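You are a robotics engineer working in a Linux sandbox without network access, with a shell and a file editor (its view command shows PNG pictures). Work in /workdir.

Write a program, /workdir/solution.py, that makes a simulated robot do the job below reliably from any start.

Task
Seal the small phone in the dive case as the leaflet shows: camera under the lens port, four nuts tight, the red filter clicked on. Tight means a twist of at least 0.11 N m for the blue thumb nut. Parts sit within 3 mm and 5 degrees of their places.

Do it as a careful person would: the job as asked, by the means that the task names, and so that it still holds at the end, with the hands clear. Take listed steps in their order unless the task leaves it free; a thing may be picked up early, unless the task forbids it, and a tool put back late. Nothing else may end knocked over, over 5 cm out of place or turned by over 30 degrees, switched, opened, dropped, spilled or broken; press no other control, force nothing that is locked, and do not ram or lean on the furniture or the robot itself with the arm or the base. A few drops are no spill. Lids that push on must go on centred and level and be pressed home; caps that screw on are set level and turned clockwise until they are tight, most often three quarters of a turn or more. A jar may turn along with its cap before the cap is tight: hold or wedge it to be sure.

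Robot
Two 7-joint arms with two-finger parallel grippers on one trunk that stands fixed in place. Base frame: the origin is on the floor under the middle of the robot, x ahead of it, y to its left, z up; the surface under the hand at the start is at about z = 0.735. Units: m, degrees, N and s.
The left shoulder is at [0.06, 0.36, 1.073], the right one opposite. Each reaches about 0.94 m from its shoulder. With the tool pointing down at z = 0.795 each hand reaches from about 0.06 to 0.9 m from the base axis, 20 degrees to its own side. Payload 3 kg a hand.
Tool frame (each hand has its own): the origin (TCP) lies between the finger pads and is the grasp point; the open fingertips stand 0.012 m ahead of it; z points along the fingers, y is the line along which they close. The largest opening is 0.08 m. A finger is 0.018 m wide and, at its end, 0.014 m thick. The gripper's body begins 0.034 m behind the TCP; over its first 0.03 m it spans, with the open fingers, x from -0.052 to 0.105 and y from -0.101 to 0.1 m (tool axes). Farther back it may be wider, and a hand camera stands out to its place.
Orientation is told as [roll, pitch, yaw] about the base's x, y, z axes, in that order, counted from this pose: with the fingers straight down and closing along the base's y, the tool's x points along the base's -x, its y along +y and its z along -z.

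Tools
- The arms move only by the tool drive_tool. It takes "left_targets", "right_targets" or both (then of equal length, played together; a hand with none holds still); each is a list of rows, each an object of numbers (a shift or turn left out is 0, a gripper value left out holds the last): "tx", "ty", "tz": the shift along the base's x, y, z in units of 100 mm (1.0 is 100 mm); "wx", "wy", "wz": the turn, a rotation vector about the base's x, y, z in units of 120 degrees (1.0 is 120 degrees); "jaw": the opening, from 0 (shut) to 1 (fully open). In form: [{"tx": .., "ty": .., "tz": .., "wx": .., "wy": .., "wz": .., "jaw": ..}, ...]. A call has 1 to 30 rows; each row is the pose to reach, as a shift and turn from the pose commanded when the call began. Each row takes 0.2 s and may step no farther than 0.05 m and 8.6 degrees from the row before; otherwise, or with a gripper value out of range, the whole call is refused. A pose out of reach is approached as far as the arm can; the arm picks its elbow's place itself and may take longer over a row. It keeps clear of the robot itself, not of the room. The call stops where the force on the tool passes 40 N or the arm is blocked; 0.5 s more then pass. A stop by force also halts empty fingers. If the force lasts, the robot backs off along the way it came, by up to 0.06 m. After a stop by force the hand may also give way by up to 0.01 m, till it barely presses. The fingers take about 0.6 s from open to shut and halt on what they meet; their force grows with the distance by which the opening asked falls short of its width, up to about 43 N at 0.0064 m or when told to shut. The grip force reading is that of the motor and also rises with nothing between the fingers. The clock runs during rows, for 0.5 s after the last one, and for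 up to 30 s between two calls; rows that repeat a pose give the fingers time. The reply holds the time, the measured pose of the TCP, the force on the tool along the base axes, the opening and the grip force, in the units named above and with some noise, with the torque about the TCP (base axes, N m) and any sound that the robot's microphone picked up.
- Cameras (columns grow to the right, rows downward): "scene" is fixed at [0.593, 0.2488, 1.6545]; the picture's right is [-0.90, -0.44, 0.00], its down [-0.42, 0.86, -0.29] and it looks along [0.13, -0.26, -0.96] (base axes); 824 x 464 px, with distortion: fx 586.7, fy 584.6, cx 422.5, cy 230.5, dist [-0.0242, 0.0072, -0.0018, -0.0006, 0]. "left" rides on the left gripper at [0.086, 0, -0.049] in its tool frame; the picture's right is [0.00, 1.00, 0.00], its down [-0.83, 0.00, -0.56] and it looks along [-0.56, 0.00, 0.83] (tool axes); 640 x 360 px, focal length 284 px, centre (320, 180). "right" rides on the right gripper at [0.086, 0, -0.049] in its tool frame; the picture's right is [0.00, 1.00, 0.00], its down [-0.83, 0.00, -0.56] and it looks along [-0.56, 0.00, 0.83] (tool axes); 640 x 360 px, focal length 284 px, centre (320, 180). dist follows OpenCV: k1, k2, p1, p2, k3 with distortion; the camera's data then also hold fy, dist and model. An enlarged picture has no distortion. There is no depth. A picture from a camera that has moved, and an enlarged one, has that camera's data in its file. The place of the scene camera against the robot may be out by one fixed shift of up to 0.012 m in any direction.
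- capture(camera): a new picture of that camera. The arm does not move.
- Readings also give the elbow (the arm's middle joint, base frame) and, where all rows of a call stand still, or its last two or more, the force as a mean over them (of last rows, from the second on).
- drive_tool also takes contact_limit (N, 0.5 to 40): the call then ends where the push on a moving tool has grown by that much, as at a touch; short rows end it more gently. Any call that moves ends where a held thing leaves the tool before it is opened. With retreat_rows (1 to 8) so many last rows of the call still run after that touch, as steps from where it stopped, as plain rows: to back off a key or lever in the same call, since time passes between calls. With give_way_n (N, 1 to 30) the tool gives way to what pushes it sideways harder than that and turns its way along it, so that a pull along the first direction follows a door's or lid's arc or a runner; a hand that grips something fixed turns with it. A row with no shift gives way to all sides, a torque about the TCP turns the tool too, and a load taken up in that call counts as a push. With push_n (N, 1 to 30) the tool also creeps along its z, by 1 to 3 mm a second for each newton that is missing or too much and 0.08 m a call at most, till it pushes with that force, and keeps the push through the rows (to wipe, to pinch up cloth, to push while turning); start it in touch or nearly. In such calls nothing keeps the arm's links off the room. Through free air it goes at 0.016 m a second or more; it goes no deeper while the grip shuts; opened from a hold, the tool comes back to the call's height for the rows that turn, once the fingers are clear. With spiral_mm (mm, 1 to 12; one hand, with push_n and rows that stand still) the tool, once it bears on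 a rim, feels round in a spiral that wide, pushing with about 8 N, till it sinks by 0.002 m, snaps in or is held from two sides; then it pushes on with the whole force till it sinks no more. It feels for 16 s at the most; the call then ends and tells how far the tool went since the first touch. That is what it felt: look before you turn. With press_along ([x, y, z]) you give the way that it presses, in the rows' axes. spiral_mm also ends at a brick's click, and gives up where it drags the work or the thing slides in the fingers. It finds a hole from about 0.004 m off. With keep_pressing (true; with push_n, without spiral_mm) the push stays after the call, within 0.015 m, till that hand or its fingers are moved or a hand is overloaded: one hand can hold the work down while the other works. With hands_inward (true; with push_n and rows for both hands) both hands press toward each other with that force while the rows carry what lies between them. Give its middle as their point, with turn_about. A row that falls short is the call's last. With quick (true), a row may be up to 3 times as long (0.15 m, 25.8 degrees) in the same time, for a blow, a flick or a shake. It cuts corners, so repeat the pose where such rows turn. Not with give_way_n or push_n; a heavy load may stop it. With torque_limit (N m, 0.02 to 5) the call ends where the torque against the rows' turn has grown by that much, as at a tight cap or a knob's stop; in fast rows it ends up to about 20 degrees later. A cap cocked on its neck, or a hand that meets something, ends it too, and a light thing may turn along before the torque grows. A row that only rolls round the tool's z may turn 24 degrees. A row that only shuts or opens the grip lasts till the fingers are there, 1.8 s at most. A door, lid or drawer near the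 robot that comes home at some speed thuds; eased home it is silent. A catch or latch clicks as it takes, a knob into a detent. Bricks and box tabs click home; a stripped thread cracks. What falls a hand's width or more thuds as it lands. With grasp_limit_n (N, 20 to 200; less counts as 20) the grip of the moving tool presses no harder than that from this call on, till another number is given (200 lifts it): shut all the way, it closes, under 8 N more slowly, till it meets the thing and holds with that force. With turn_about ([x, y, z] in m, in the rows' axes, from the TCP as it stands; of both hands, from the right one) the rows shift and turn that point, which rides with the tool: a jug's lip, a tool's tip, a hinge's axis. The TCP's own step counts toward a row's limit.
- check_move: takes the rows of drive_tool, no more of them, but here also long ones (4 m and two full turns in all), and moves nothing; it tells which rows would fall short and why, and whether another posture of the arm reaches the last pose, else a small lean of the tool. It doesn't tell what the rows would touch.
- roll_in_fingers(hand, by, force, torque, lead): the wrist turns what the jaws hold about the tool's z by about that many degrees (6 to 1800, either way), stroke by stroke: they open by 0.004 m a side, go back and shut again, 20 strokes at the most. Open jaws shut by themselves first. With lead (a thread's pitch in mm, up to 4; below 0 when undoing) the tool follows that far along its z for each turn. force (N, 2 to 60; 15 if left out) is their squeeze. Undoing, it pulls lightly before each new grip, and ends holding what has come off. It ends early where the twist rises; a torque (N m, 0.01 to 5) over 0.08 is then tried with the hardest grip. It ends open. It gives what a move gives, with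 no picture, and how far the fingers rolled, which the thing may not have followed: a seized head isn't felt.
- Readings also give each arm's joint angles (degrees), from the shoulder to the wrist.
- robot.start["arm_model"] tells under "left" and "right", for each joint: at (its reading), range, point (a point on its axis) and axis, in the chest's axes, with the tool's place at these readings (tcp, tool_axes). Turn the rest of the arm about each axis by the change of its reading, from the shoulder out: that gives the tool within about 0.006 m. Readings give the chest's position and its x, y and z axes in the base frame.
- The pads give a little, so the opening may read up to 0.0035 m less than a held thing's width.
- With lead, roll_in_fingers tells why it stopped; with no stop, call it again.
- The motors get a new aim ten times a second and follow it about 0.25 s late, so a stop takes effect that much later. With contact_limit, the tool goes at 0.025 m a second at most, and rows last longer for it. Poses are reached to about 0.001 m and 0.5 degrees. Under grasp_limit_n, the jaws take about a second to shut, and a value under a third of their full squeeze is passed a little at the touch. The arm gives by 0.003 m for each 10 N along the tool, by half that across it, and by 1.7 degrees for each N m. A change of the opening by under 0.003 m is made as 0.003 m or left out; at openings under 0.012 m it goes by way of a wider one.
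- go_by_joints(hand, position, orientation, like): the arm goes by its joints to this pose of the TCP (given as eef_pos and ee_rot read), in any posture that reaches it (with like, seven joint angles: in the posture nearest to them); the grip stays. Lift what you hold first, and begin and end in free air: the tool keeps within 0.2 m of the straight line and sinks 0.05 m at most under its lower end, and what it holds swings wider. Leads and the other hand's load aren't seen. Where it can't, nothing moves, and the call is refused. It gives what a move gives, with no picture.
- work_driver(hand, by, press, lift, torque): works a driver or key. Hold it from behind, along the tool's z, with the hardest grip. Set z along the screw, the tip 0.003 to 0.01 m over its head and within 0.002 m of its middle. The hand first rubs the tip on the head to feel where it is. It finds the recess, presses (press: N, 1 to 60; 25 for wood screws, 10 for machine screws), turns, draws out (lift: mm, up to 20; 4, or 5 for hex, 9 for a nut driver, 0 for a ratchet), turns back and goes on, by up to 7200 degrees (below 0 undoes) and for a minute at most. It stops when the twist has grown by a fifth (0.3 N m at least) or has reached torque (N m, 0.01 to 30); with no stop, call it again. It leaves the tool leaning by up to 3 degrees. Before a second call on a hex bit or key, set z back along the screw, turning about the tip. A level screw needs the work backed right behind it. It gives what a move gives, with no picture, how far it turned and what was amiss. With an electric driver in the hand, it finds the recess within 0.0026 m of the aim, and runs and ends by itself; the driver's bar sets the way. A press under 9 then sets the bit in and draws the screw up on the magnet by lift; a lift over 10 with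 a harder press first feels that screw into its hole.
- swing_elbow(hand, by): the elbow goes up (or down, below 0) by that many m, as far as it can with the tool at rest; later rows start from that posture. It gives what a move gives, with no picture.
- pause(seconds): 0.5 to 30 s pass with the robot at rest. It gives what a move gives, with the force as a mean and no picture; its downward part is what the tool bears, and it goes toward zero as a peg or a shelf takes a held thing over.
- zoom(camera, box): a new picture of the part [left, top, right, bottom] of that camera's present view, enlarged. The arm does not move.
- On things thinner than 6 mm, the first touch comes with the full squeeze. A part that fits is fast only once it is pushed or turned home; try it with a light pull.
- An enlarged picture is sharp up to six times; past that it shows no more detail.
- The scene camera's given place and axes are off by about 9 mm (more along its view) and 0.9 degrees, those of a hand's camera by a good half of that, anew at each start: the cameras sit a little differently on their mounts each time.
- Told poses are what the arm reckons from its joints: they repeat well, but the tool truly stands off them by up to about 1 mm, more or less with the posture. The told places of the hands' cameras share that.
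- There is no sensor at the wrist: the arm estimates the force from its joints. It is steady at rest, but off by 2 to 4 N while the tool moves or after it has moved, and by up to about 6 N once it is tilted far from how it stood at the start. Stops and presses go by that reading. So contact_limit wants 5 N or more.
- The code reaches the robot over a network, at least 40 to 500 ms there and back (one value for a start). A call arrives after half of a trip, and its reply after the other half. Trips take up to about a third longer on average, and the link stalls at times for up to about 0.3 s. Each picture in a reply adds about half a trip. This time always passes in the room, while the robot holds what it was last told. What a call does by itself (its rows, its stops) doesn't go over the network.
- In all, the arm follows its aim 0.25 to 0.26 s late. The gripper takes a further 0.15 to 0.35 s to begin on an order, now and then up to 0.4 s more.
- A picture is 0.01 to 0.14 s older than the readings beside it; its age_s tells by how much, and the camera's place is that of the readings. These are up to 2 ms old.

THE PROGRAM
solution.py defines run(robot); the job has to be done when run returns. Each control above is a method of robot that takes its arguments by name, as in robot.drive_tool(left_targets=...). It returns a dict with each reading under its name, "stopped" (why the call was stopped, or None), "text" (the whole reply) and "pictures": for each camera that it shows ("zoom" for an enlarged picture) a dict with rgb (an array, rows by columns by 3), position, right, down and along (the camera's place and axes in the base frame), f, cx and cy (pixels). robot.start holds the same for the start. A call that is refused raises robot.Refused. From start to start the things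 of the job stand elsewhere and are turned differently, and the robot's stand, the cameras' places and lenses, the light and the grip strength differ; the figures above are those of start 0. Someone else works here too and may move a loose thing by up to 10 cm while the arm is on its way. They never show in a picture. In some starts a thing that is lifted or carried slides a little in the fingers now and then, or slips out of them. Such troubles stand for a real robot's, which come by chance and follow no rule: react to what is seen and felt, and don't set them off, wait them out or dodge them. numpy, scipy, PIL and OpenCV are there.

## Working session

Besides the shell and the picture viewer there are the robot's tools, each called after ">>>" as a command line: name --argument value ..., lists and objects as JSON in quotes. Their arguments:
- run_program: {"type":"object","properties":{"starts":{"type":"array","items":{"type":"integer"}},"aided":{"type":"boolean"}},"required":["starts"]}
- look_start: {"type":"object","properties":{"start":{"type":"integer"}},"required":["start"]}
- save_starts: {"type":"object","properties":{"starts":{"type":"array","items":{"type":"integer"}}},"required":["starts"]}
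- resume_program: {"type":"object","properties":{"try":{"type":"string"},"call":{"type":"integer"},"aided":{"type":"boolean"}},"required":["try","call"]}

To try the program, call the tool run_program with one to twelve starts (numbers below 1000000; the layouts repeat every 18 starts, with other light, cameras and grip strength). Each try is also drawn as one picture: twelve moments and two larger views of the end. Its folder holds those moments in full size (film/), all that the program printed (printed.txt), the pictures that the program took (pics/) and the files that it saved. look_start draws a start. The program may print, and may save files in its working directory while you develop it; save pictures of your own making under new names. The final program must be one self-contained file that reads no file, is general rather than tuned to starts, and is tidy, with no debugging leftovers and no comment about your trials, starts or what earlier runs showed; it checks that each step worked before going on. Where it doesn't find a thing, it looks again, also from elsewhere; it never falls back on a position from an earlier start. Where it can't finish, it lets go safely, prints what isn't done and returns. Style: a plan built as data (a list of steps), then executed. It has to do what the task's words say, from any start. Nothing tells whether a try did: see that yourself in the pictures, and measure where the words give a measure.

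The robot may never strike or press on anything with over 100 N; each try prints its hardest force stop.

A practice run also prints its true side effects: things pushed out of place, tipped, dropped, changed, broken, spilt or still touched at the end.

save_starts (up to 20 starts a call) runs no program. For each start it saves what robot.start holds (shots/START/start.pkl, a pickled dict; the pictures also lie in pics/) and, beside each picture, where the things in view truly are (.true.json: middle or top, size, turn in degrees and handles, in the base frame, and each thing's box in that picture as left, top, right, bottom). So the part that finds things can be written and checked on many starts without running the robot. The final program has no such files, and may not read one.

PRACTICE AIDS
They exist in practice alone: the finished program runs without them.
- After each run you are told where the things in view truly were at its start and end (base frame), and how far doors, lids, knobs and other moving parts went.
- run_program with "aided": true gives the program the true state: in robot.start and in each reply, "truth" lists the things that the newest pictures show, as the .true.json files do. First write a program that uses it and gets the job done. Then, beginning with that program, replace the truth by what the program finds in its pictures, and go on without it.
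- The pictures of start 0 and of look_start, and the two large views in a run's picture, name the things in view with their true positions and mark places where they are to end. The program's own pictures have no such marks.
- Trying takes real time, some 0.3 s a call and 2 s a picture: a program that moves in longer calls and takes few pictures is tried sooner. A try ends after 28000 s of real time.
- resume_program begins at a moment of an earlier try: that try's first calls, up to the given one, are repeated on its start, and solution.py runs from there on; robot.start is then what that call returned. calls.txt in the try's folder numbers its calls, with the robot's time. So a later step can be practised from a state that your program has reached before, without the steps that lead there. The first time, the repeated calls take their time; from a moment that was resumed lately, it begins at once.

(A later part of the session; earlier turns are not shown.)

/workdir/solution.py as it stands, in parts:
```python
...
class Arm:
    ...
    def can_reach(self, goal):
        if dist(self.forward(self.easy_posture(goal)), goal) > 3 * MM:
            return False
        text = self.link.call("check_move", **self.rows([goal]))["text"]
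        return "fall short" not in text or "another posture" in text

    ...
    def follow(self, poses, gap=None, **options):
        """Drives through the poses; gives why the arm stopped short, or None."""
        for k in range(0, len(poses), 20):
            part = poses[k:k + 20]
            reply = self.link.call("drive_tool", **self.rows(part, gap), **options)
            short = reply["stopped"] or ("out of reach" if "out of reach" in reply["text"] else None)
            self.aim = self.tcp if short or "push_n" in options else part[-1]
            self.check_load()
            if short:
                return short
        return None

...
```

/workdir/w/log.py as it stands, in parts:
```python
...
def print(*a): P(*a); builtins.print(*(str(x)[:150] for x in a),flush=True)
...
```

>>> run_program --starts '[63,64,65,66,69,74,67,68,70,71,72,73]'

```text
start 63: the program ran to its end; ended at 1849 s after 831 calls; force stops 0; side effects: none; picture: runs/055_start63/film.png
truly, at the start (base frame, m): dive housing middle [0.558, -0.185, 0.756], turned -3.0 degrees; small teal phone middle [0.765, -0.079, 0.745], turned -171.0 degrees; clear housing lid middle [0.72, -0.339, 0.75], turned -147.0 degrees; blue thumb nut middle [0.62, -0.023, 0.746], turned 73.0 degrees; blue thumb nut middle [0.575, 0.062, 0.746], turned 47.0 degrees; blue thumb nut middle [0.614, 0.048, 0.746], turned -16.0 degrees; blue thumb nut middle [0.833, -0.051, 0.744], turned 108.0 degrees; red lens filter middle [0.549, 0.12, 0.745], turned 119.0 degrees; dive case board middle [0.69, -0.145, 0.738], turned -90.0 degrees
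truly, at the end (base frame, m): dive housing middle [0.432, 0.009, 0.75], turned 173.0 degrees; small teal phone middle [0.431, 0.002, 0.743], turned 173.0 degrees; clear housing lid middle [0.431, 0.001, 0.76], turned 173.0 degrees; blue thumb nut middle [0.459, -0.076, 0.761], turned 23.0 degrees; blue thumb nut middle [0.402, 0.078, 0.761], turned -37.0 degrees; blue thumb nut middle [0.477, 0.069, 0.761], turned -129.0 degrees; blue thumb nut middle [0.384, -0.066, 0.761], turned 123.0 degrees; red lens filter middle [0.426, -0.042, 0.764], turned 69.0 degrees; short pink lead middle [0.569, 0.638, 0.737]; dive case board middle [0.69, -0.145, 0.738], turned -90.0 degrees; narrow pink plug middle [0.652, 0.619, 0.739], turned -90.0 degrees
Done: the phone is sealed in, four nuts are tight and the filter is clicked on.

start 64: the program ran to its end; ended at 1798 s after 904 calls; force stops 0; side effects: none; picture: runs/055_start64/film.png
truly, at the start (base frame, m): dive housing middle [0.669, 0.018, 0.756], turned -108.0 degrees; small teal phone middle [0.604, 0.168, 0.745], turned 105.0 degrees; clear housing lid middle [0.608, -0.169, 0.75], turned -139.0 degrees; blue thumb nut middle [0.536, -0.011, 0.746], turned 121.0 degrees; blue thumb nut middle [0.744, 0.233, 0.746], turned -35.0 degrees; blue thumb nut middle [0.675, 0.237, 0.746], turned -32.0 degrees; blue thumb nut middle [0.783, 0.183, 0.743], turned 119.0 degrees; red lens filter middle [0.496, 0.176, 0.745], turned -81.0 degrees; dive case board middle [0.64, 0.005, 0.738], turned -90.0 degrees; dive case leaflet middle [0.939, -0.043, 0.868], turned -98.0 degrees
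truly, at the end (base frame, m): dive housing middle [0.407, 0.002, 0.75], turned 174.0 degrees; small teal phone middle [0.406, -0.006, 0.743], turned 174.0 degrees; clear housing lid middle [0.407, -0.006, 0.76], turned 174.0 degrees; blue thumb nut middle [0.437, -0.082, 0.761], turned 66.0 degrees; blue thumb nut middle [0.452, 0.063, 0.761], turned -158.0 degrees; blue thumb nut middle [0.376, 0.071, 0.761], turned -115.0 degrees; blue thumb nut middle [0.361, -0.074, 0.761], turned 49.0 degrees; red lens filter middle [0.402, -0.049, 0.764], turned -84.0 degrees
Setback at 'set the filter on the port': the filter is not seen where it should be
Done: the phone is sealed in, four nuts are tight and the filter is clicked on.

start 65: the program ran to its end; ended at 2087 s after 860 calls; force stops 0; side effects: none; picture: runs/055_start65/film.png
truly, at the start (base frame, m): dive housing middle [0.634, -0.093, 0.756], turned -91.0 degrees; small teal phone middle [0.625, 0.008, 0.745], turned 99.0 degrees; clear housing lid middle [0.661, -0.265, 0.75], turned 58.0 degrees; blue thumb nut middle [0.52, 0.123, 0.746], turned -114.0 degrees; blue thumb nut middle [0.57, 0.167, 0.746], turned 124.0 degrees; blue thumb nut middle [0.745, 0.145, 0.746], turned 106.0 degrees; blue thumb nut middle [0.743, -0.016, 0.746], turned -52.0 degrees; red lens filter middle [0.502, 0.057, 0.747], turned 114.0 degrees; dive case board middle [0.626, -0.093, 0.738], turned -91.0 degrees; dive case leaflet middle [0.927, -0.01, 0.868], turned -87.0 degrees
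truly, at the end (base frame, m): dive housing middle [0.394, -0.015, 0.75], turned 176.0 degrees; small teal phone middle [0.394, -0.022, 0.743], turned 176.0 degrees; clear housing lid middle [0.394, -0.023, 0.76], turned 176.0 degrees; blue thumb nut middle [0.426, -0.098, 0.761], turned -179.0 degrees; blue thumb nut middle [0.361, 0.053, 0.761], turned 109.0 degrees; blue thumb nut middle [0.35, -0.092, 0.761], turned 55.0 degrees; blue thumb nut middle [0.437, 0.047, 0.761], turned 77.0 degrees; red lens filter middle [0.39, -0.067, 0.764], turned 168.0 degrees; dive case board middle [0.626, -0.093, 0.738], turned -91.0 degrees; short pink lead middle [0.518, 0.689, 0.737]; narrow pink plug middle [0.602, 0.669, 0.739], turned -90.0 degrees
Setback at 'set nut 1 on its stud': the nut is not seen where it should be
Done: the phone is sealed in, four nuts are tight and the filter is clicked on.

start 66: the program ran to its end; ended at 1579 s after 890 calls; force stops 0; side effects: none; picture: runs/055_start66/film.png
truly, at the start (base frame, m): dive housing middle [0.553, 0.008, 0.756], turned 55.0 degrees; small teal phone middle [0.544, 0.221, 0.745], turned -174.0 degrees; clear housing lid middle [0.63, -0.189, 0.75], turned -173.0 degrees; blue thumb nut middle [0.705, 0.013, 0.746], turned 20.0 degrees; blue thumb nut middle [0.642, 0.201, 0.746], turned -121.0 degrees; blue thumb nut middle [0.774, 0.275, 0.743], turned -4.0 degrees; blue thumb nut middle [0.778, 0.03, 0.74], turned 172.0 degrees; red lens filter middle [0.67, 0.258, 0.747], turned -15.0 degrees; dive case board middle [0.629, 0.01, 0.738], turned -93.0 degrees
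truly, at the end (base frame, m): dive housing middle [0.376, 0.104, 0.75], turned 177.0 degrees; small teal phone middle [0.375, 0.096, 0.743], turned 177.0 degrees; clear housing lid middle [0.376, 0.097, 0.76], turned 177.0 degrees; blue thumb nut middle [0.409, 0.021, 0.761], turned 6.0 degrees; blue thumb nut middle [0.342, 0.172, 0.761], turned -83.0 degrees; blue thumb nut middle [0.417, 0.167, 0.761], turned -155.0 degrees; blue thumb nut middle [0.333, 0.026, 0.761], turned -74.0 degrees; red lens filter middle [0.67, 0.258, 0.747], turned -15.0 degrees; dive case board middle [0.629, 0.01, 0.738], turned -93.0 degrees
Setback at 'bring the housing within reach of both hands': the housing slipped out of the fingers
Setback at 'put the lid on, port over the camera': the lid is not seen where it should be
Setback at 'set nut 4 on its stud': the nut slipped out of the fingers
Setback at 'tighten nuts 1 and 2': the left arm stopped: out of reach
Setback at 'tighten nuts 1 and 2': the left arm stopped: out of reach
Setback at 'tighten nuts 1 and 2': the left arm stopped: out of reach
Setback at 'tighten nuts 1 and 2': the left arm stopped: out of reach
Setback at 'tighten nuts 1 and 2': the left arm stopped: out of reach
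Setback at 'tighten nuts 1 and 2': the left arm stopped: out of reach
Setback at 'tighten nuts 1 and 2': the left arm stopped: out of reach
Setback at 'tighten nuts 1 and 2': the left arm stopped: out of reach
Setback at 'tighten nuts 1 and 2': the left arm stopped: out of reach
Setback at 'tighten nuts 1 and 2': the left arm stopped: out of reach
Setback at 'tighten nuts 1 and 2': the left arm stopped: out of reach
Setback at 'tighten nuts 1 and 2': the left arm stopped: out of reach
The hands are not clear: the left arm stopped: out of reach
Not done: tighten nuts 1 and 2; tighten nuts 3 and 4; set the filter on the port; click the filter on; draw the hands back

start 69: the program ran to its end; ended at 1823 s after 847 calls; force stops 0; side effects: none; picture: runs/055_start69/film.png
truly, at the start (base frame, m): dive housing middle [0.694, -0.185, 0.756], turned 116.0 degrees; small teal phone middle [0.774, 0.081, 0.745], turned 86.0 degrees; clear housing lid middle [0.647, -0.385, 0.75], turned -27.0 degrees; blue thumb nut middle [0.59, 0.014, 0.746], turned 163.0 degrees; blue thumb nut middle [0.546, 0.002, 0.74], turned -130.0 degrees; blue thumb nut middle [0.705, -0.001, 0.746], turned -5.0 degrees; blue thumb nut middle [0.821, -0.044, 0.746], turned -114.0 degrees; red lens filter middle [0.648, -0.046, 0.747], turned -96.0 degrees; dive case board middle [0.693, -0.183, 0.738], turned -91.0 degrees
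truly, at the end (base frame, m): dive housing middle [0.441, 0.004, 0.75], turned 177.0 degrees; small teal phone middle [0.441, -0.003, 0.743], turned 177.0 degrees; clear housing lid middle [0.441, -0.002, 0.76], turned 177.0 degrees; blue thumb nut middle [0.407, 0.072, 0.761], turned -126.0 degrees; blue thumb nut middle [0.475, -0.078, 0.761], turned 42.0 degrees; blue thumb nut middle [0.483, 0.068, 0.761], turned 97.0 degrees; blue thumb nut middle [0.399, -0.074, 0.761], turned -170.0 degrees; red lens filter middle [0.438, -0.046, 0.764], turned -151.0 degrees; short pink lead middle [0.568, 0.639, 0.737]; dive case board middle [0.693, -0.183, 0.738], turned -91.0 degrees; narrow pink plug middle [0.652, 0.619, 0.739], turned -90.0 degrees
Done: the phone is sealed in, four nuts are tight and the filter is clicked on.

start 74: the program ran to its end; ended at 1787 s after 799 calls; force stops 0; side effects: none; picture: runs/055_start74/film.png
truly, at the start (base frame, m): dive housing middle [0.638, 0.125, 0.756], turned -93.0 degrees; small teal phone middle [0.678, 0.31, 0.745], turned 148.0 degrees; clear housing lid middle [0.574, -0.109, 0.75], turned 43.0 degrees; blue thumb nut middle [0.587, 0.203, 0.746], turned -178.0 degrees; blue thumb nut middle [0.584, 0.322, 0.746], turned 0.0 degrees; blue thumb nut middle [0.496, 0.307, 0.743], turned -63.0 degrees; blue thumb nut middle [0.771, 0.265, 0.746], turned 95.0 degrees; red lens filter middle [0.498, 0.237, 0.747], turned 172.0 degrees; dive case board middle [0.631, 0.125, 0.738], turned -93.0 degrees
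truly, at the end (base frame, m): dive housing middle [0.393, -0.011, 0.75], turned 175.0 degrees; small teal phone middle [0.393, -0.019, 0.743], turned 175.0 degrees; clear housing lid middle [0.393, -0.019, 0.76], turned 175.0 degrees; blue thumb nut middle [0.425, -0.095, 0.761], turned 11.0 degrees; blue thumb nut middle [0.436, 0.051, 0.761], turned -59.0 degrees; blue thumb nut middle [0.36, 0.057, 0.761], turned -159.0 degrees; blue thumb nut middle [0.349, -0.089, 0.761], turned 36.0 degrees; red lens filter middle [0.389, -0.063, 0.764], turned 77.0 degrees; dive case board middle [0.631, 0.125, 0.738], turned -93.0 degrees
Done: the phone is sealed in, four nuts are tight and the filter is clicked on.

start 67: the program ran to its end; ended at 1817 s after 838 calls; force stops 0; side effects: none; picture: runs/055_start67/film.png
truly, at the start (base frame, m): dive housing middle [0.635, -0.137, 0.756], turned -108.0 degrees; small teal phone middle [0.703, 0.029, 0.745], turned -104.0 degrees; clear housing lid middle [0.665, -0.364, 0.75], turned 1.0 degrees; blue thumb nut middle [0.607, 0.144, 0.746], turned -74.0 degrees; blue thumb nut middle [0.55, 0.11, 0.746], turned -93.0 degrees; blue thumb nut middle [0.566, 0.055, 0.746], turned 44.0 degrees; blue thumb nut middle [0.796, 0.049, 0.746], turned 108.0 degrees; red lens filter middle [0.592, -0.024, 0.747], turned -141.0 degrees; dive case board middle [0.681, -0.113, 0.738], turned -90.0 degrees
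truly, at the end (base frame, m): dive housing middle [0.449, 0.011, 0.75], turned 174.0 degrees; small teal phone middle [0.448, 0.003, 0.743], turned 174.0 degrees; clear housing lid middle [0.448, 0.004, 0.76], turned 174.0 degrees; blue thumb nut middle [0.494, 0.072, 0.761], turned -87.0 degrees; blue thumb nut middle [0.418, 0.08, 0.761], turned -28.0 degrees; blue thumb nut middle [0.478, -0.073, 0.761], turned -127.0 degrees; blue thumb nut middle [0.403, -0.065, 0.761], turned 2.0 degrees; red lens filter middle [0.443, -0.039, 0.764], turned 158.0 degrees; dive case board middle [0.681, -0.113, 0.738], turned -90.0 degrees
Done: the phone is sealed in, four nuts are tight and the filter is clicked on.

start 68: the program ran to its end; ended at 2242 s after 1053 calls; force stops 0; side effects: none; picture: runs/055_start68/film.png
truly, at the start (base frame, m): dive housing middle [0.51, 0.02, 0.756], turned -151.0 degrees; small teal phone middle [0.688, 0.132, 0.745], turned -93.0 degrees; clear housing lid middle [0.665, -0.263, 0.75], turned -147.0 degrees; blue thumb nut middle [0.656, -0.021, 0.746], turned -53.0 degrees; blue thumb nut middle [0.665, 0.227, 0.746], turned -171.0 degrees; blue thumb nut middle [0.701, 0.213, 0.746], turned -116.0 degrees; blue thumb nut middle [0.77, 0.21, 0.745], turned -48.0 degrees; red lens filter middle [0.617, 0.248, 0.747], turned 63.0 degrees; dive case board middle [0.637, -0.014, 0.738], turned -88.0 degrees; dive case leaflet middle [0.919, -0.03, 0.868], turned -87.0 degrees
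truly, at the end (base frame, m): dive housing middle [0.407, -0.001, 0.75], turned 172.0 degrees; small teal phone middle [0.406, -0.008, 0.743], turned 173.0 degrees; clear housing lid middle [0.406, -0.009, 0.76], turned 173.0 degrees; blue thumb nut middle [0.434, -0.086, 0.761], turned -94.0 degrees; blue thumb nut middle [0.378, 0.069, 0.761], turned 115.0 degrees; blue thumb nut middle [0.453, 0.059, 0.761], turned 159.0 degrees; blue thumb nut middle [0.358, -0.075, 0.761], turned 98.0 degrees; red lens filter middle [0.401, -0.052, 0.764], turned 52.0 degrees
Setback at 'lay the phone in, camera at the port's end': the phone slipped out of the fingers
Setback at 'lay the phone in, camera at the port's end': no hand could grasp the phone as it lay
Setback at 'set nut 3 on its stud': the nut slipped out of the fingers
Setback at 'set nut 4 on its stud': the nut slipped out of the fingers
Done: the phone is sealed in, four nuts are tight and the filter is clicked on.

start 70: the program ran to its end; ended at 2085 s after 825 calls; force stops 0; side effects: none; picture: runs/055_start70/film.png
truly, at the start (base frame, m): dive housing middle [0.695, -0.076, 0.756], turned 119.0 degrees; small teal phone middle [0.79, 0.116, 0.745], turned -165.0 degrees; clear housing lid middle [0.792, -0.244, 0.75], turned -91.0 degrees; blue thumb nut middle [0.648, 0.148, 0.746], turned 148.0 degrees; blue thumb nut middle [0.596, 0.224, 0.74], turned 53.0 degrees; blue thumb nut middle [0.651, 0.101, 0.746], turned 161.0 degrees; blue thumb nut middle [0.885, 0.129, 0.746], turned 76.0 degrees; red lens filter middle [0.658, 0.058, 0.747], turned -91.0 degrees; dive case board middle [0.75, -0.074, 0.738], turned -91.0 degrees
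truly, at the end (base frame, m): dive housing middle [0.455, -0.008, 0.75], turned 175.0 degrees; small teal phone middle [0.454, -0.016, 0.743], turned 175.0 degrees; clear housing lid middle [0.454, -0.016, 0.76], turned 175.0 degrees; blue thumb nut middle [0.499, 0.053, 0.761], turned 99.0 degrees; blue thumb nut middle [0.423, 0.06, 0.761], turned 18.0 degrees; blue thumb nut middle [0.485, -0.092, 0.761], turned 52.0 degrees; blue thumb nut middle [0.409, -0.085, 0.761], turned -79.0 degrees; red lens filter middle [0.45, -0.06, 0.764], turned -46.0 degrees
Done: the phone is sealed in, four nuts are tight and the filter is clicked on.

start 71: the program ran to its end; ended at 1839 s after 934 calls; force stops 0; side effects: none; picture: runs/055_start71/film.png
truly, at the start (base frame, m): dive housing middle [0.521, 0.011, 0.756], turned 86.0 degrees; small teal phone middle [0.694, -0.018, 0.745], turned 9.0 degrees; clear housing lid middle [0.618, -0.22, 0.75], turned 17.0 degrees; blue thumb nut middle [0.617, 0.221, 0.746], turned 28.0 degrees; blue thumb nut middle [0.512, 0.216, 0.746], turned -88.0 degrees; blue thumb nut middle [0.776, 0.268, 0.744], turned -48.0 degrees; blue thumb nut middle [0.768, 0.184, 0.746], turned -118.0 degrees; red lens filter middle [0.699, 0.182, 0.747], turned 130.0 degrees; dive case board middle [0.64, 0.005, 0.738], turned -90.0 degrees
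truly, at the end (base frame, m): dive housing middle [0.397, 0.002, 0.75], turned 174.0 degrees; small teal phone middle [0.397, -0.006, 0.743], turned 174.0 degrees; clear housing lid middle [0.397, -0.007, 0.76], turned 174.0 degrees; blue thumb nut middle [0.366, 0.071, 0.761], turned -68.0 degrees; blue thumb nut middle [0.427, -0.082, 0.761], turned 55.0 degrees; blue thumb nut middle [0.351, -0.074, 0.761], turned 59.0 degrees; blue thumb nut middle [0.442, 0.063, 0.761], turned 92.0 degrees; red lens filter middle [0.392, -0.05, 0.764], turned 163.0 degrees
Setback at 'bring the housing within reach of both hands': the housing slipped out of the fingers
Done: the phone is sealed in, four nuts are tight and the filter is clicked on.

start 72: the program ran to its end; ended at 1967 s after 902 calls; force stops 0; side effects: none; picture: runs/055_start72/film.png
truly, at the start (base frame, m): dive housing middle [0.741, 0.0, 0.756], turned -93.0 degrees; small teal phone middle [0.696, 0.119, 0.745], turned 85.0 degrees; clear housing lid middle [0.71, -0.149, 0.75], turned -92.0 degrees; blue thumb nut middle [0.664, 0.269, 0.745], turned 28.0 degrees; blue thumb nut middle [0.691, 0.229, 0.746], turned 174.0 degrees; blue thumb nut middle [0.611, 0.237, 0.746], turned -15.0 degrees; blue thumb nut middle [0.862, 0.109, 0.746], turned 175.0 degrees; red lens filter middle [0.617, -0.009, 0.747], turned -2.0 degrees
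truly, at the end (base frame, m): dive housing middle [0.455, 0.016, 0.75], turned 174.0 degrees; small teal phone middle [0.455, 0.008, 0.743], turned 174.0 degrees; clear housing lid middle [0.455, 0.008, 0.76], turned 174.0 degrees; blue thumb nut middle [0.424, 0.085, 0.761], turned 23.0 degrees; blue thumb nut middle [0.5, 0.077, 0.761], turned 53.0 degrees; blue thumb nut middle [0.485, -0.068, 0.761], turned 141.0 degrees; blue thumb nut middle [0.409, -0.06, 0.761], turned 14.0 degrees; red lens filter middle [0.451, -0.036, 0.764], turned -62.0 degrees
Done: the phone is sealed in, four nuts are tight and the filter is clicked on.

start 73: the program ran to its end; ended at 1878 s after 1232 calls; force stops 0; side effects: none; picture: runs/055_start73/film.png
truly, at the start (base frame, m): dive housing middle [0.749, -0.045, 0.756], turned -89.0 degrees; small teal phone middle [0.764, 0.064, 0.745], turned -75.0 degrees; clear housing lid middle [0.755, -0.267, 0.75], turned -167.0 degrees; blue thumb nut middle [0.691, 0.165, 0.746], turned -104.0 degrees; blue thumb nut middle [0.803, 0.214, 0.746], turned -12.0 degrees; blue thumb nut middle [0.61, 0.018, 0.746], turned 9.0 degrees; blue thumb nut middle [0.888, 0.057, 0.743], turned 82.0 degrees; red lens filter middle [0.642, 0.218, 0.746], turned -156.0 degrees; dive case board middle [0.741, -0.046, 0.738], turned -89.0 degrees
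truly, at the end (base frame, m): dive housing middle [0.468, 0.02, 0.75], turned 176.0 degrees; small teal phone middle [0.468, 0.013, 0.743], turned 176.0 degrees; clear housing lid middle [0.468, 0.013, 0.76], turned 176.0 degrees; blue thumb nut middle [0.435, 0.088, 0.761], turned -140.0 degrees; blue thumb nut middle [0.511, 0.083, 0.761], turned -102.0 degrees; blue thumb nut middle [0.5, -0.063, 0.761], turned -69.0 degrees; blue thumb nut middle [0.889, 0.031, 0.743], turned -67.0 degrees; red lens filter middle [0.642, 0.218, 0.746], turned -156.0 degrees
Setback at 'lay the phone in, camera at the port's end': the phone is not seen where it should be
Setback at 'set nut 4 on its stud': the fingers did not close squarely on the nut
Setback at 'set nut 4 on its stud': go_by_joints was refused: it found no way there; nothing moved
Setback at 'set nut 4 on its stud': go_by_joints was refused: it found no way there; nothing moved
Setback at 'set nut 4 on its stud': go_by_joints was refused: it found no way there; nothing moved
Setback at 'set nut 4 on its stud': go_by_joints was refused: it found no way there; nothing moved
Setback at 'set nut 4 on its stud': go_by_joints was refused: it found no way there; nothing moved
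Setback at 'set nut 4 on its stud': go_by_joints was refused: it found no way there; nothing moved
Setback at 'set nut 4 on its stud': go_by_joints was refused: it found no way there; nothing moved
Setback at 'set nut 4 on its stud': go_by_joints was refused: it found no way there; nothing moved
Setback at 'set nut 4 on its stud': go_by_joints was refused: it found no way there; nothing moved
Setback at 'set nut 4 on its stud': go_by_joints was refused: it found no way there; nothing moved
Setback at 'set nut 4 on its stud': the fingers did not close squarely on the nut
Not done: set nut 4 on its stud; screw nut 4 down; tighten nuts 1 and 2; tighten nuts 3 and 4; set the filter on the port; click the filter on; draw the hands back
```

View /workdir/runs/055_start66/film.png

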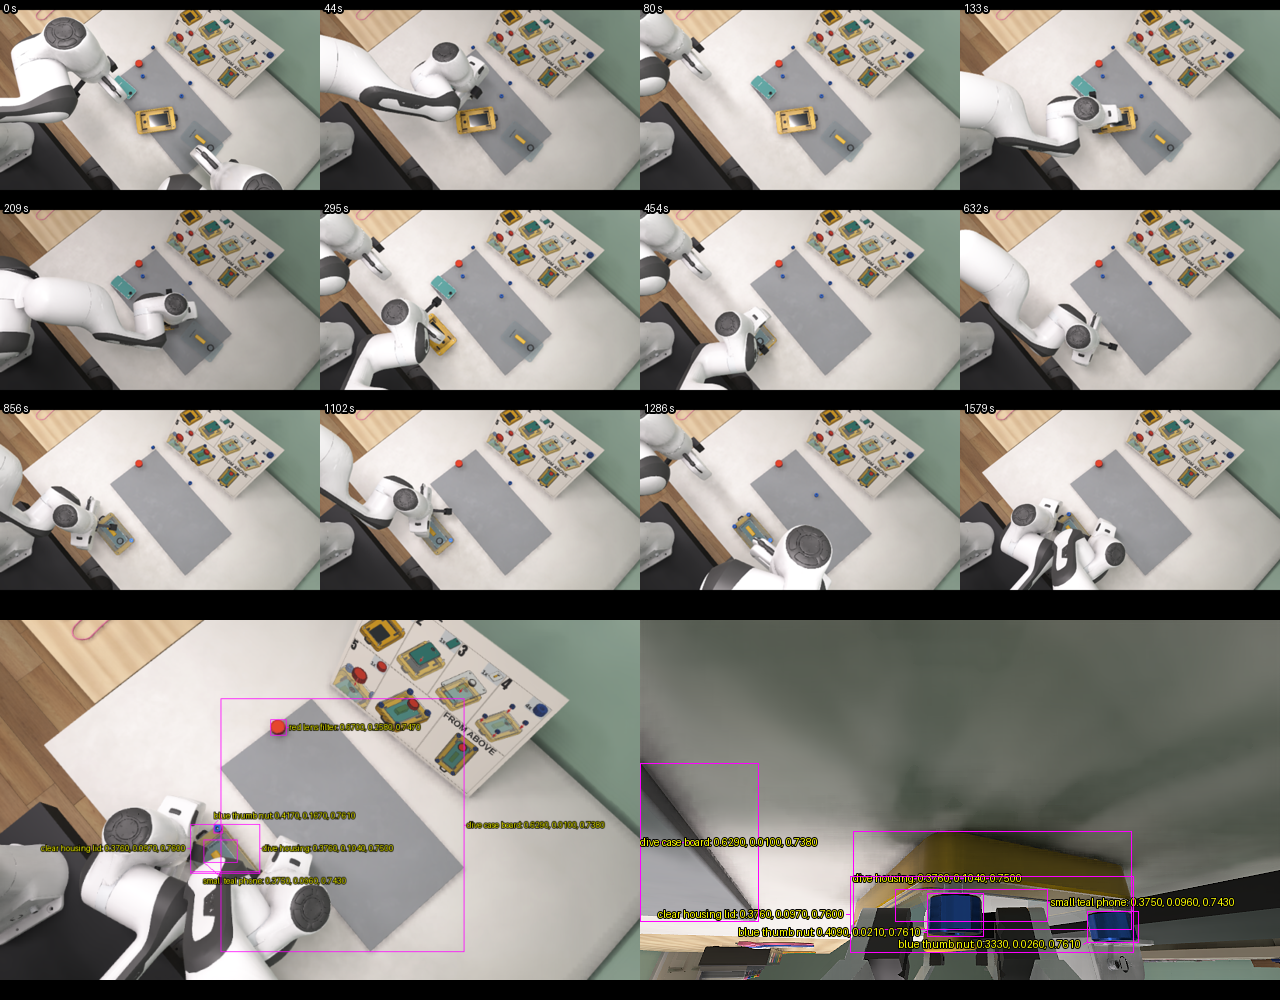

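```bash
cd /workdir && cp solution.py w/final_055.py; tail -52 runs/055_start66/calls.txt | tr '\n' ';'; echo; echo; grep -n roll_in runs/055_start73/calls.txt | tail -1; awk '$1>=625' runs/055_start73/calls.txt | head -190 | sed 's/ s / /;s/go_by_joints/G/;s/drive_tool/D/;s/check_move/c/;s/pause/p/;s/capture/C/;s/zoom/Z/' | tr '\n' ';'
```

```text
839 1469.5 s drive_tool;840 1470.4 s drive_tool;841 1473.0 s drive_tool;842 1520.1 s roll_in_fingers;843 1520.2 s check_move;844 1521.8 s drive_tool;845 1524.4 s go_by_joints;846 1525.5 s pause;847 1525.5 s zoom;848 1526.6 s pause;849 1526.7 s zoom;850 1526.8 s check_move;851 1530.2 s go_by_joints;852 1531.2 s pause;853 1531.3 s zoom;854 1532.4 s pause;855 1532.4 s zoom;856 1534.3 s go_by_joints;857 1535.2 s drive_tool;858 1536.3 s pause;859 1536.3 s zoom;860 1538.2 s go_by_joints;861 1539.6 s drive_tool;862 1542.1 s go_by_joints;863 1543.1 s pause;864 1543.2 s zoom;865 1545.9 s go_by_joints;866 1547.0 s drive_tool;867 1548.2 s drive_tool;868 1549.2 s drive_tool;869 1551.7 s drive_tool;870 1556.0 s go_by_joints;871 1557.1 s drive_tool;872 1558.3 s drive_tool;873 1559.2 s drive_tool;874 1561.8 s drive_tool;875 1563.1 s drive_tool;876 1567.7 s drive_tool;877 1568.7 s drive_tool;878 1570.1 s drive_tool;879 1570.8 s drive_tool;880 1571.6 s drive_tool;881 1572.4 s drive_tool;882 1573.2 s drive_tool;883 1573.9 s drive_tool;884 1574.7 s drive_tool;885 1575.5 s drive_tool;886 1576.3 s drive_tool;887 1577.0 s drive_tool;888 1577.8 s drive_tool;889 1578.6 s drive_tool;890 1579.3 s drive_tool;

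604:604 1118.0 s roll_in_fingers
625 1140.7 G;626 1141.8 p;627 1141.8 Z;628 1142.9 c;629 1143.0 c;630 1144.0 D;631 1146.6 G;632 1149.4 G;633 1150.8 D;634 1151.8 p;635 1151.9 Z;636 1153.3 D;637 1154.3 D;638 1157.1 D;639 1158.5 D;640 1160.3 D;641 1162.2 D;642 1166.7 G;643 1167.4 G;644 1168.8 D;645 1170.2 G;646 1171.3 p;647 1171.4 C;648 1172.8 G;649 1173.9 p;650 1173.9 C;651 1175.4 G;652 1176.4 p;653 1176.5 C;654 1177.8 G;655 1178.8 p;656 1179.1 C;657 1181.3 G;658 1182.7 D;659 1184.5 G;660 1185.6 p;661 1185.7 C;662 1187.7 G;663 1188.8 p;664 1188.8 C;665 1190.3 G;666 1191.4 p;667 1191.5 C;668 1192.9 G;669 1194.0 p;670 1194.0 C;671 1196.8 G;672 1196.9 c;673 1200.6 G;674 1201.6 p;675 1201.7 Z;676 1201.8 c;677 1205.8 G;678 1206.9 p;679 1207.0 Z;680 1207.2 c;681 1210.8 G;682 1212.2 D;683 1213.2 p;684 1213.3 Z;685 1213.5 c;686 1214.8 D;687 1218.5 G;688 1219.5 p;689 1219.6 Z;690 1222.4 D;691 1223.9 D;692 1225.1 D;693 1228.3 G;694 1229.1 G;695 1230.2 D;696 1232.8 G;697 1233.9 p;698 1234.0 C;699 1236.2 G;700 1237.3 p;701 1237.4 C;702 1238.9 G;703 1240.0 p;704 1240.0 C;705 1242.0 G;706 1243.1 p;707 1243.2 C;708 1245.0 G;709 1246.4 D;710 1248.7 G;711 1249.8 p;712 1249.9 C;713 1251.8 G;714 1252.8 p;715 1252.9 C;716 1255.2 G;717 1256.3 p;718 1256.4 C;719 1258.0 G;720 1259.1 p;721 1259.2 C;722 1261.7 G;723 1261.8 c;724 1265.5 G;725 1266.5 p;726 1266.6 Z;727 1266.7 c;728 1269.3 G;729 1270.4 p;730 1270.5 Z;731 1270.7 c;732 1273.7 G;733 1275.1 D;734 1276.2 p;735 1276.3 Z;736 1276.4 c;737 1277.8 D;738 1280.9 G;739 1281.9 p;740 1282.0 Z;741 1284.7 D;742 1286.2 D;743 1287.5 D;744 1290.8 G;745 1291.5 G;746 1292.9 D;747 1294.6 G;748 1295.7 p;749 1295.7 C;750 1298.2 G;751 1299.3 p;752 1299.4 C;753 1301.7 G;754 1302.8 p;755 1302.9 C;756 1304.4 G;757 1305.5 p;758 1305.5 C;759 1307.3 G;760 1308.8 D;761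 1310.8 G;762 1311.8 p;763 1311.9 C;764 1314.7 G;765 1315.8 p;766 1315.9 C;767 1317.4 G;768 1318.5 p;769 1318.5 C;770 1320.6 G;771 1321.7 p;772 1321.7 C;773 1324.9 G;774 1325.0 c;775 1328.7 G;776 1329.7 p;777 1329.8 Z;778 1329.9 c;779 1333.5 G;780 1334.6 p;781 1334.6 Z;782 1334.8 c;783 1338.2 G;784 1339.3 D;785 1340.4 p;786 1340.5 Z;787 1340.6 c;788 1341.8 D;789 1344.8 G;790 1346.0 D;791 1347.1 p;792 1347.2 Z;793 1349.6 D;794 1350.8 D;795 1352.3 D;796 1353.5 D;797 1356.8 G;798 1357.6 G;799 1358.8 D;800 1360.9 G;801 1362.0 p;802 1362.1 C;803 1363.9 G;804 1365.0 p;805 1365.1 C;806 1367.5 G;807 1368.6 p;808 1368.7 C;809 1370.0 G;810 1371.0 p;811 1371.1 C;812 1372.9 G;813 1374.1 D;814 1376.3 G;
```

```bash
cd /workdir && cat > solution.py <<'E'
def run(robot):
    def show(r): print(' | '.join(l[:330] for l in r['text'].split('\n') if not l.startswith(('chest',)) and 'force' not in l[:16] and 'moment' not in l))
    show(robot.start)
    for side in ('left','right'):
        show(robot.check_move(**{side+'_targets':[dict(tz=0.2),dict(tz=0.4)]}))
    show(robot.drive_tool(left_targets=[dict(tz=0.1),dict(tz=0.2),dict(tz=0.3)]))
    show(robot.drive_tool(right_targets=[dict(tz=0.1),dict(tz=0.2),dict(tz=0.3)]))
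E
```

```text
(no output)
```

>>> resume_program --try "055_start66" --call 876 --aided true

```text
start 66: the program ran to its end; ended at 1570 s after 4 calls; force stops 0; side effects: none; picture: runs/056_start66/film.png
truly, at the start (base frame, m): dive housing middle [0.553, 0.008, 0.756], turned 55.0 degrees; small teal phone middle [0.544, 0.221, 0.745], turned -174.0 degrees; clear housing lid middle [0.63, -0.189, 0.75], turned -173.0 degrees; blue thumb nut middle [0.705, 0.013, 0.746], turned 20.0 degrees; blue thumb nut middle [0.642, 0.201, 0.746], turned -121.0 degrees; blue thumb nut middle [0.774, 0.275, 0.743], turned -4.0 degrees; blue thumb nut middle [0.778, 0.03, 0.74], turned 172.0 degrees; red lens filter middle [0.67, 0.258, 0.747], turned -15.0 degrees; dive case board middle [0.629, 0.01, 0.738], turned -93.0 degrees
truly, at the end (base frame, m): dive housing middle [0.376, 0.104, 0.75], turned 177.0 degrees; small teal phone middle [0.375, 0.096, 0.743], turned 177.0 degrees; clear housing lid middle [0.376, 0.097, 0.76], turned 177.0 degrees; blue thumb nut middle [0.409, 0.021, 0.761], turned 6.0 degrees; blue thumb nut middle [0.342, 0.172, 0.761], turned -83.0 degrees; blue thumb nut middle [0.417, 0.167, 0.761], turned -155.0 degrees; blue thumb nut middle [0.333, 0.026, 0.761], turned -74.0 degrees; red lens filter middle [0.67, 0.258, 0.747], turned -15.0 degrees; dive case board middle [0.629, 0.01, 0.738], turned -93.0 degrees
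time_s: 1567.7 | left_eef_pos: [0.3416, 0.1716, 0.7718] | left_ee_rot: [0.1, 0.1, -66.0] | left_finger_gap: 0.0273 | left_joint angles: [137.3, 86.0, -72.3, 156.7, 104.7, 79.3, -86.1] | left_elbow: [-0.1189, 0.087, 1.0702] | right_eef_pos: [0.411, 0.0167, 0.7729] | right_ee_rot: [-0.1, -26.0, 114.0] | right_finger_gap: 0.0206 | right_joint angles: [23.8, 29.9, 21.5, 132.4, 52.7, 17.7, -122.3] | right_elbow: [0.253, -0.2421, 1.309] | left joints allow a turn about the tool's z of: [0.0, 0.0]
left hand would fall short: row 1, 2 (row 1: the arm would meet the robot's body; short by 0.02 m and 0.0 degrees; another posture of the arm reaches the last pose)
every row is in reach
time_s: 1568.6 | left_eef_pos: [0.3416, 0.1715, 0.7718] | left_ee_rot: [0.1, 0.0, -66.0] | left_finger_gap: 0.0273 | left_joint angles: [137.2, 86.0, -72.3, 156.7, 104.7, 79.3, -86.1] | left_elbow: [-0.1189, 0.087, 1.0702] | left hand out of reach, approached as far as the arm can: row 1 (row 1: the arm would meet the robot's body; short by 0.01 m and 0.0 degrees) | right_eef_pos: [0.411, 0.0167, 0.7729] | right_ee_rot: [-0.1, -26.0, 114.0] | right_finger_gap: 0.0206 | right_joint angles: [23.8, 29.9, 21.5, 132.4, 52.7, 17.7, -122.3] | right_elbow: [0.253, -0.2421, 1.309] | left joints allow a turn about the tool's z of: [0.0, 0.0]
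time_s: 1569.8 | left_eef_pos: [0.3415, 0.1715, 0.7718] | left_ee_rot: [0.1, 0.0, -66.0] | left_finger_gap: 0.0273 | left_joint angles: [137.2, 86.0, -72.3, 156.7, 104.7, 79.3, -86.2] | left_elbow: [-0.1189, 0.087, 1.0702] | right_eef_pos: [0.411, 0.0171, 0.8029] | right_ee_rot: [-0.1, -25.9, 113.9] | right_finger_gap: 0.0206 | right_joint angles: [24.3, 24.8, 20.8, 134.3, 50.5, 20.7, -118.7] | right_elbow: [0.2332, -0.25, 1.3279] | right joints allow a turn about the tool's z of: [250.0, -170.0]
```

View /workdir/runs/055_start73/film.png

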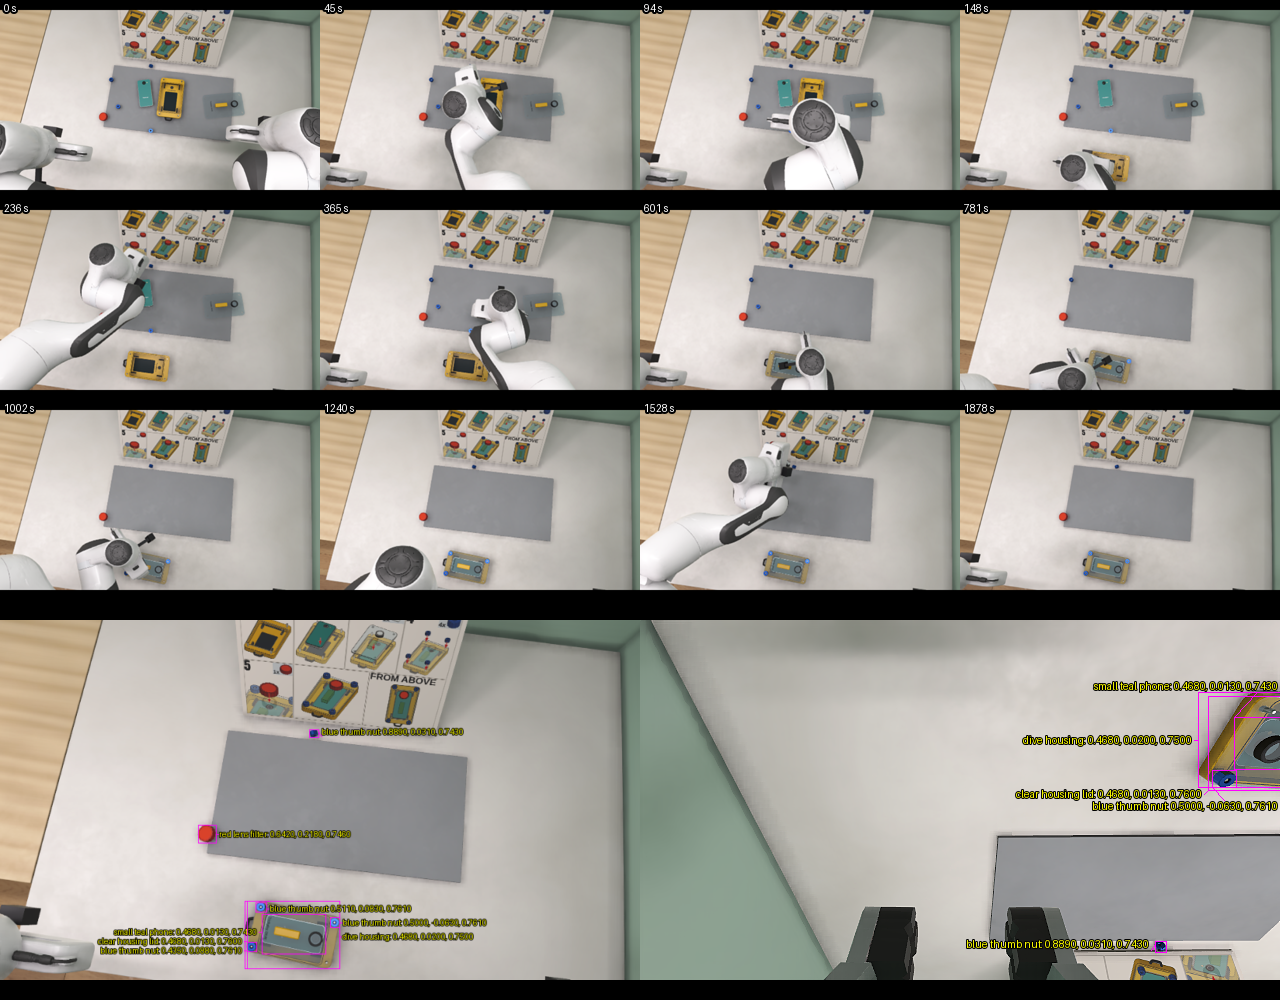

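```bash
cd /workdir && python - <<'E'
import cv2,numpy as np,glob,json
fs=sorted(glob.glob('runs/055_start73/pics/*.png'),key=lambda f:int(f.split('/')[-1].split('_')[0]))
calls=[l.split() for l in open('runs/055_start73/calls.txt')]
pc=[c for c in calls if c[3] in('zoom','capture')]
fs=[f for f in fs if not f.split('/')[-1].startswith('000')]
print(len(fs),len(pc))
m={int(c[0]):f for c,f in zip(pc,fs)}
keys=[k for k in m if 620<=k<=635]+[684,689]+[k for k in m if k>1190 and 'zoom' in m[k]][-5:]
print(keys)
b=[]
for k in keys[:9]:
    i=cv2.resize(cv2.imread(m[k]),(426,240)); cv2.putText(i,str(k),(5,20),0,0.7,(0,0,255),2); b.append(i)
while len(b)%3: b.append(b[0]*0)
cv2.imwrite('w/v.png',np.vstack([np.hstack(b[i:i+3]) for i in range(0,len(b),3)]))
E
awk '$2>105 && $2<262' runs/055_start66/calls.txt | sed 's/ s / /;s/go_by_joints/G/;s/drive_tool/D/;s/check_move/c/;s/pause/p/;s/capture/C/;s/zoom/Z/' | tr '\n' ';'; for r in 1 19 37; do grep -h -E "grasp nut.*False" runs/0[2-5]*_start$r/log.txt | cut -c1-170| tail -2; done
```

```text
265 265
[622, 627, 635, 684, 689, 1193, 1198, 1204, 1213]
102 106.1 G;103 107.1 p;104 107.2 C;105 109.7 G;106 109.8 c;107 113.0 G;108 114.1 p;109 114.1 Z;110 114.2 c;111 117.4 G;112 118.5 p;113 118.5 Z;114 118.8 c;115 122.0 G;116 123.1 p;117 123.1 Z;118 123.2 c;119 126.4 G;120 127.5 p;121 127.5 Z;122 127.8 c;123 127.9 c;124 129.2 D;125 132.1 G;126 133.2 D;127 134.3 p;128 134.3 Z;129 135.8 D;130 138.5 D;131 139.9 D;132 141.4 D;133 143.0 D;134 145.1 D;135 146.4 D;136 149.3 G;137 150.1 G;138 151.4 D;139 153.1 G;140 154.2 p;141 154.2 C;142 156.6 G;143 157.6 p;144 157.7 C;145 159.4 G;146 160.4 p;147 160.5 C;148 162.5 G;149 163.6 p;150 163.6 C;151 165.6 G;152 166.8 D;153 168.5 G;154 169.6 p;155 169.6 C;156 171.8 G;157 172.8 p;158 172.9 C;159 175.1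 G;160 176.1 p;161 176.2 C;162 177.9 G;163 178.9 p;164 179.0 C;165 181.4 G;166 181.5 c;167 184.4 G;168 185.5 p;169 185.5 Z;170 185.6 c;171 188.3 G;172 189.3 p;173 189.4 Z;174 189.6 c;175 192.8 G;176 193.8 p;177 193.9 Z;178 194.0 c;179 197.2 G;180 198.2 p;181 198.2 Z;182 198.5 c;183 198.6 c;184 199.8 D;185 202.3 G;186 203.4 D;187 204.5 p;188 204.5 Z;189 205.9 D;190 208.7 D;191 210.1 D;192 211.7 D;193 212.1 c;194 213.6 D;195 217.2 G;196 218.7 D;197 222.5 D;198 223.7 D;199 225.5 D;200 225.5 c;201 226.9 D;202 231.2 G;203 232.2 p;204 232.3 Z;205 232.4 c;206 236.2 G;207 237.3 p;208 237.4 Z;209 237.6 c;210 239.1 G;211 240.1 p;212 240.2 Z;213 240.3 c;214 243.9 G;215 244.9 p;216 245.0 Z;217 245.1 c;218 249.0 G;219 250.0 p;220 250.1 Z;221 250.2 c;222 252.3 G;223 253.3 p;224 253.4 Z;225 253.5 c;226 256.1 G;227 257.1 p;228 257.2 Z;229 257.3 c;230 260.3 G;231 261.3 p;232 261.4 Z;[ 1040.3 c497 p131]   grasp nut left cost 18.5 final False lean 45 yaw -186 stretch 0.712 open 30 gap 15.2 grip 29.4 held [-11.7   0.   11.4] 45
[ 1080.8 c524 p134]   grasp nut left cost 7.6 final False lean 23 yaw -149 stretch 0.649 open 30 gap 16.0 grip 29.0 held [ 4.3  0.  10.5] 68
[ 1331.5 c760 p194]   grasp nut right cost 8.1 final False lean 24 yaw 152 stretch 0.636 open 30 gap 15.8 grip 29.2 held [ 4.5  0.  10.2] 68
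[ 1391.7 c809 p207]   grasp nut left cost 7.7 final False lean 45 yaw 2 stretch 0.667 open 30 gap 15.8 grip 29.1 held [-8.1  0.   8.3] 45
```

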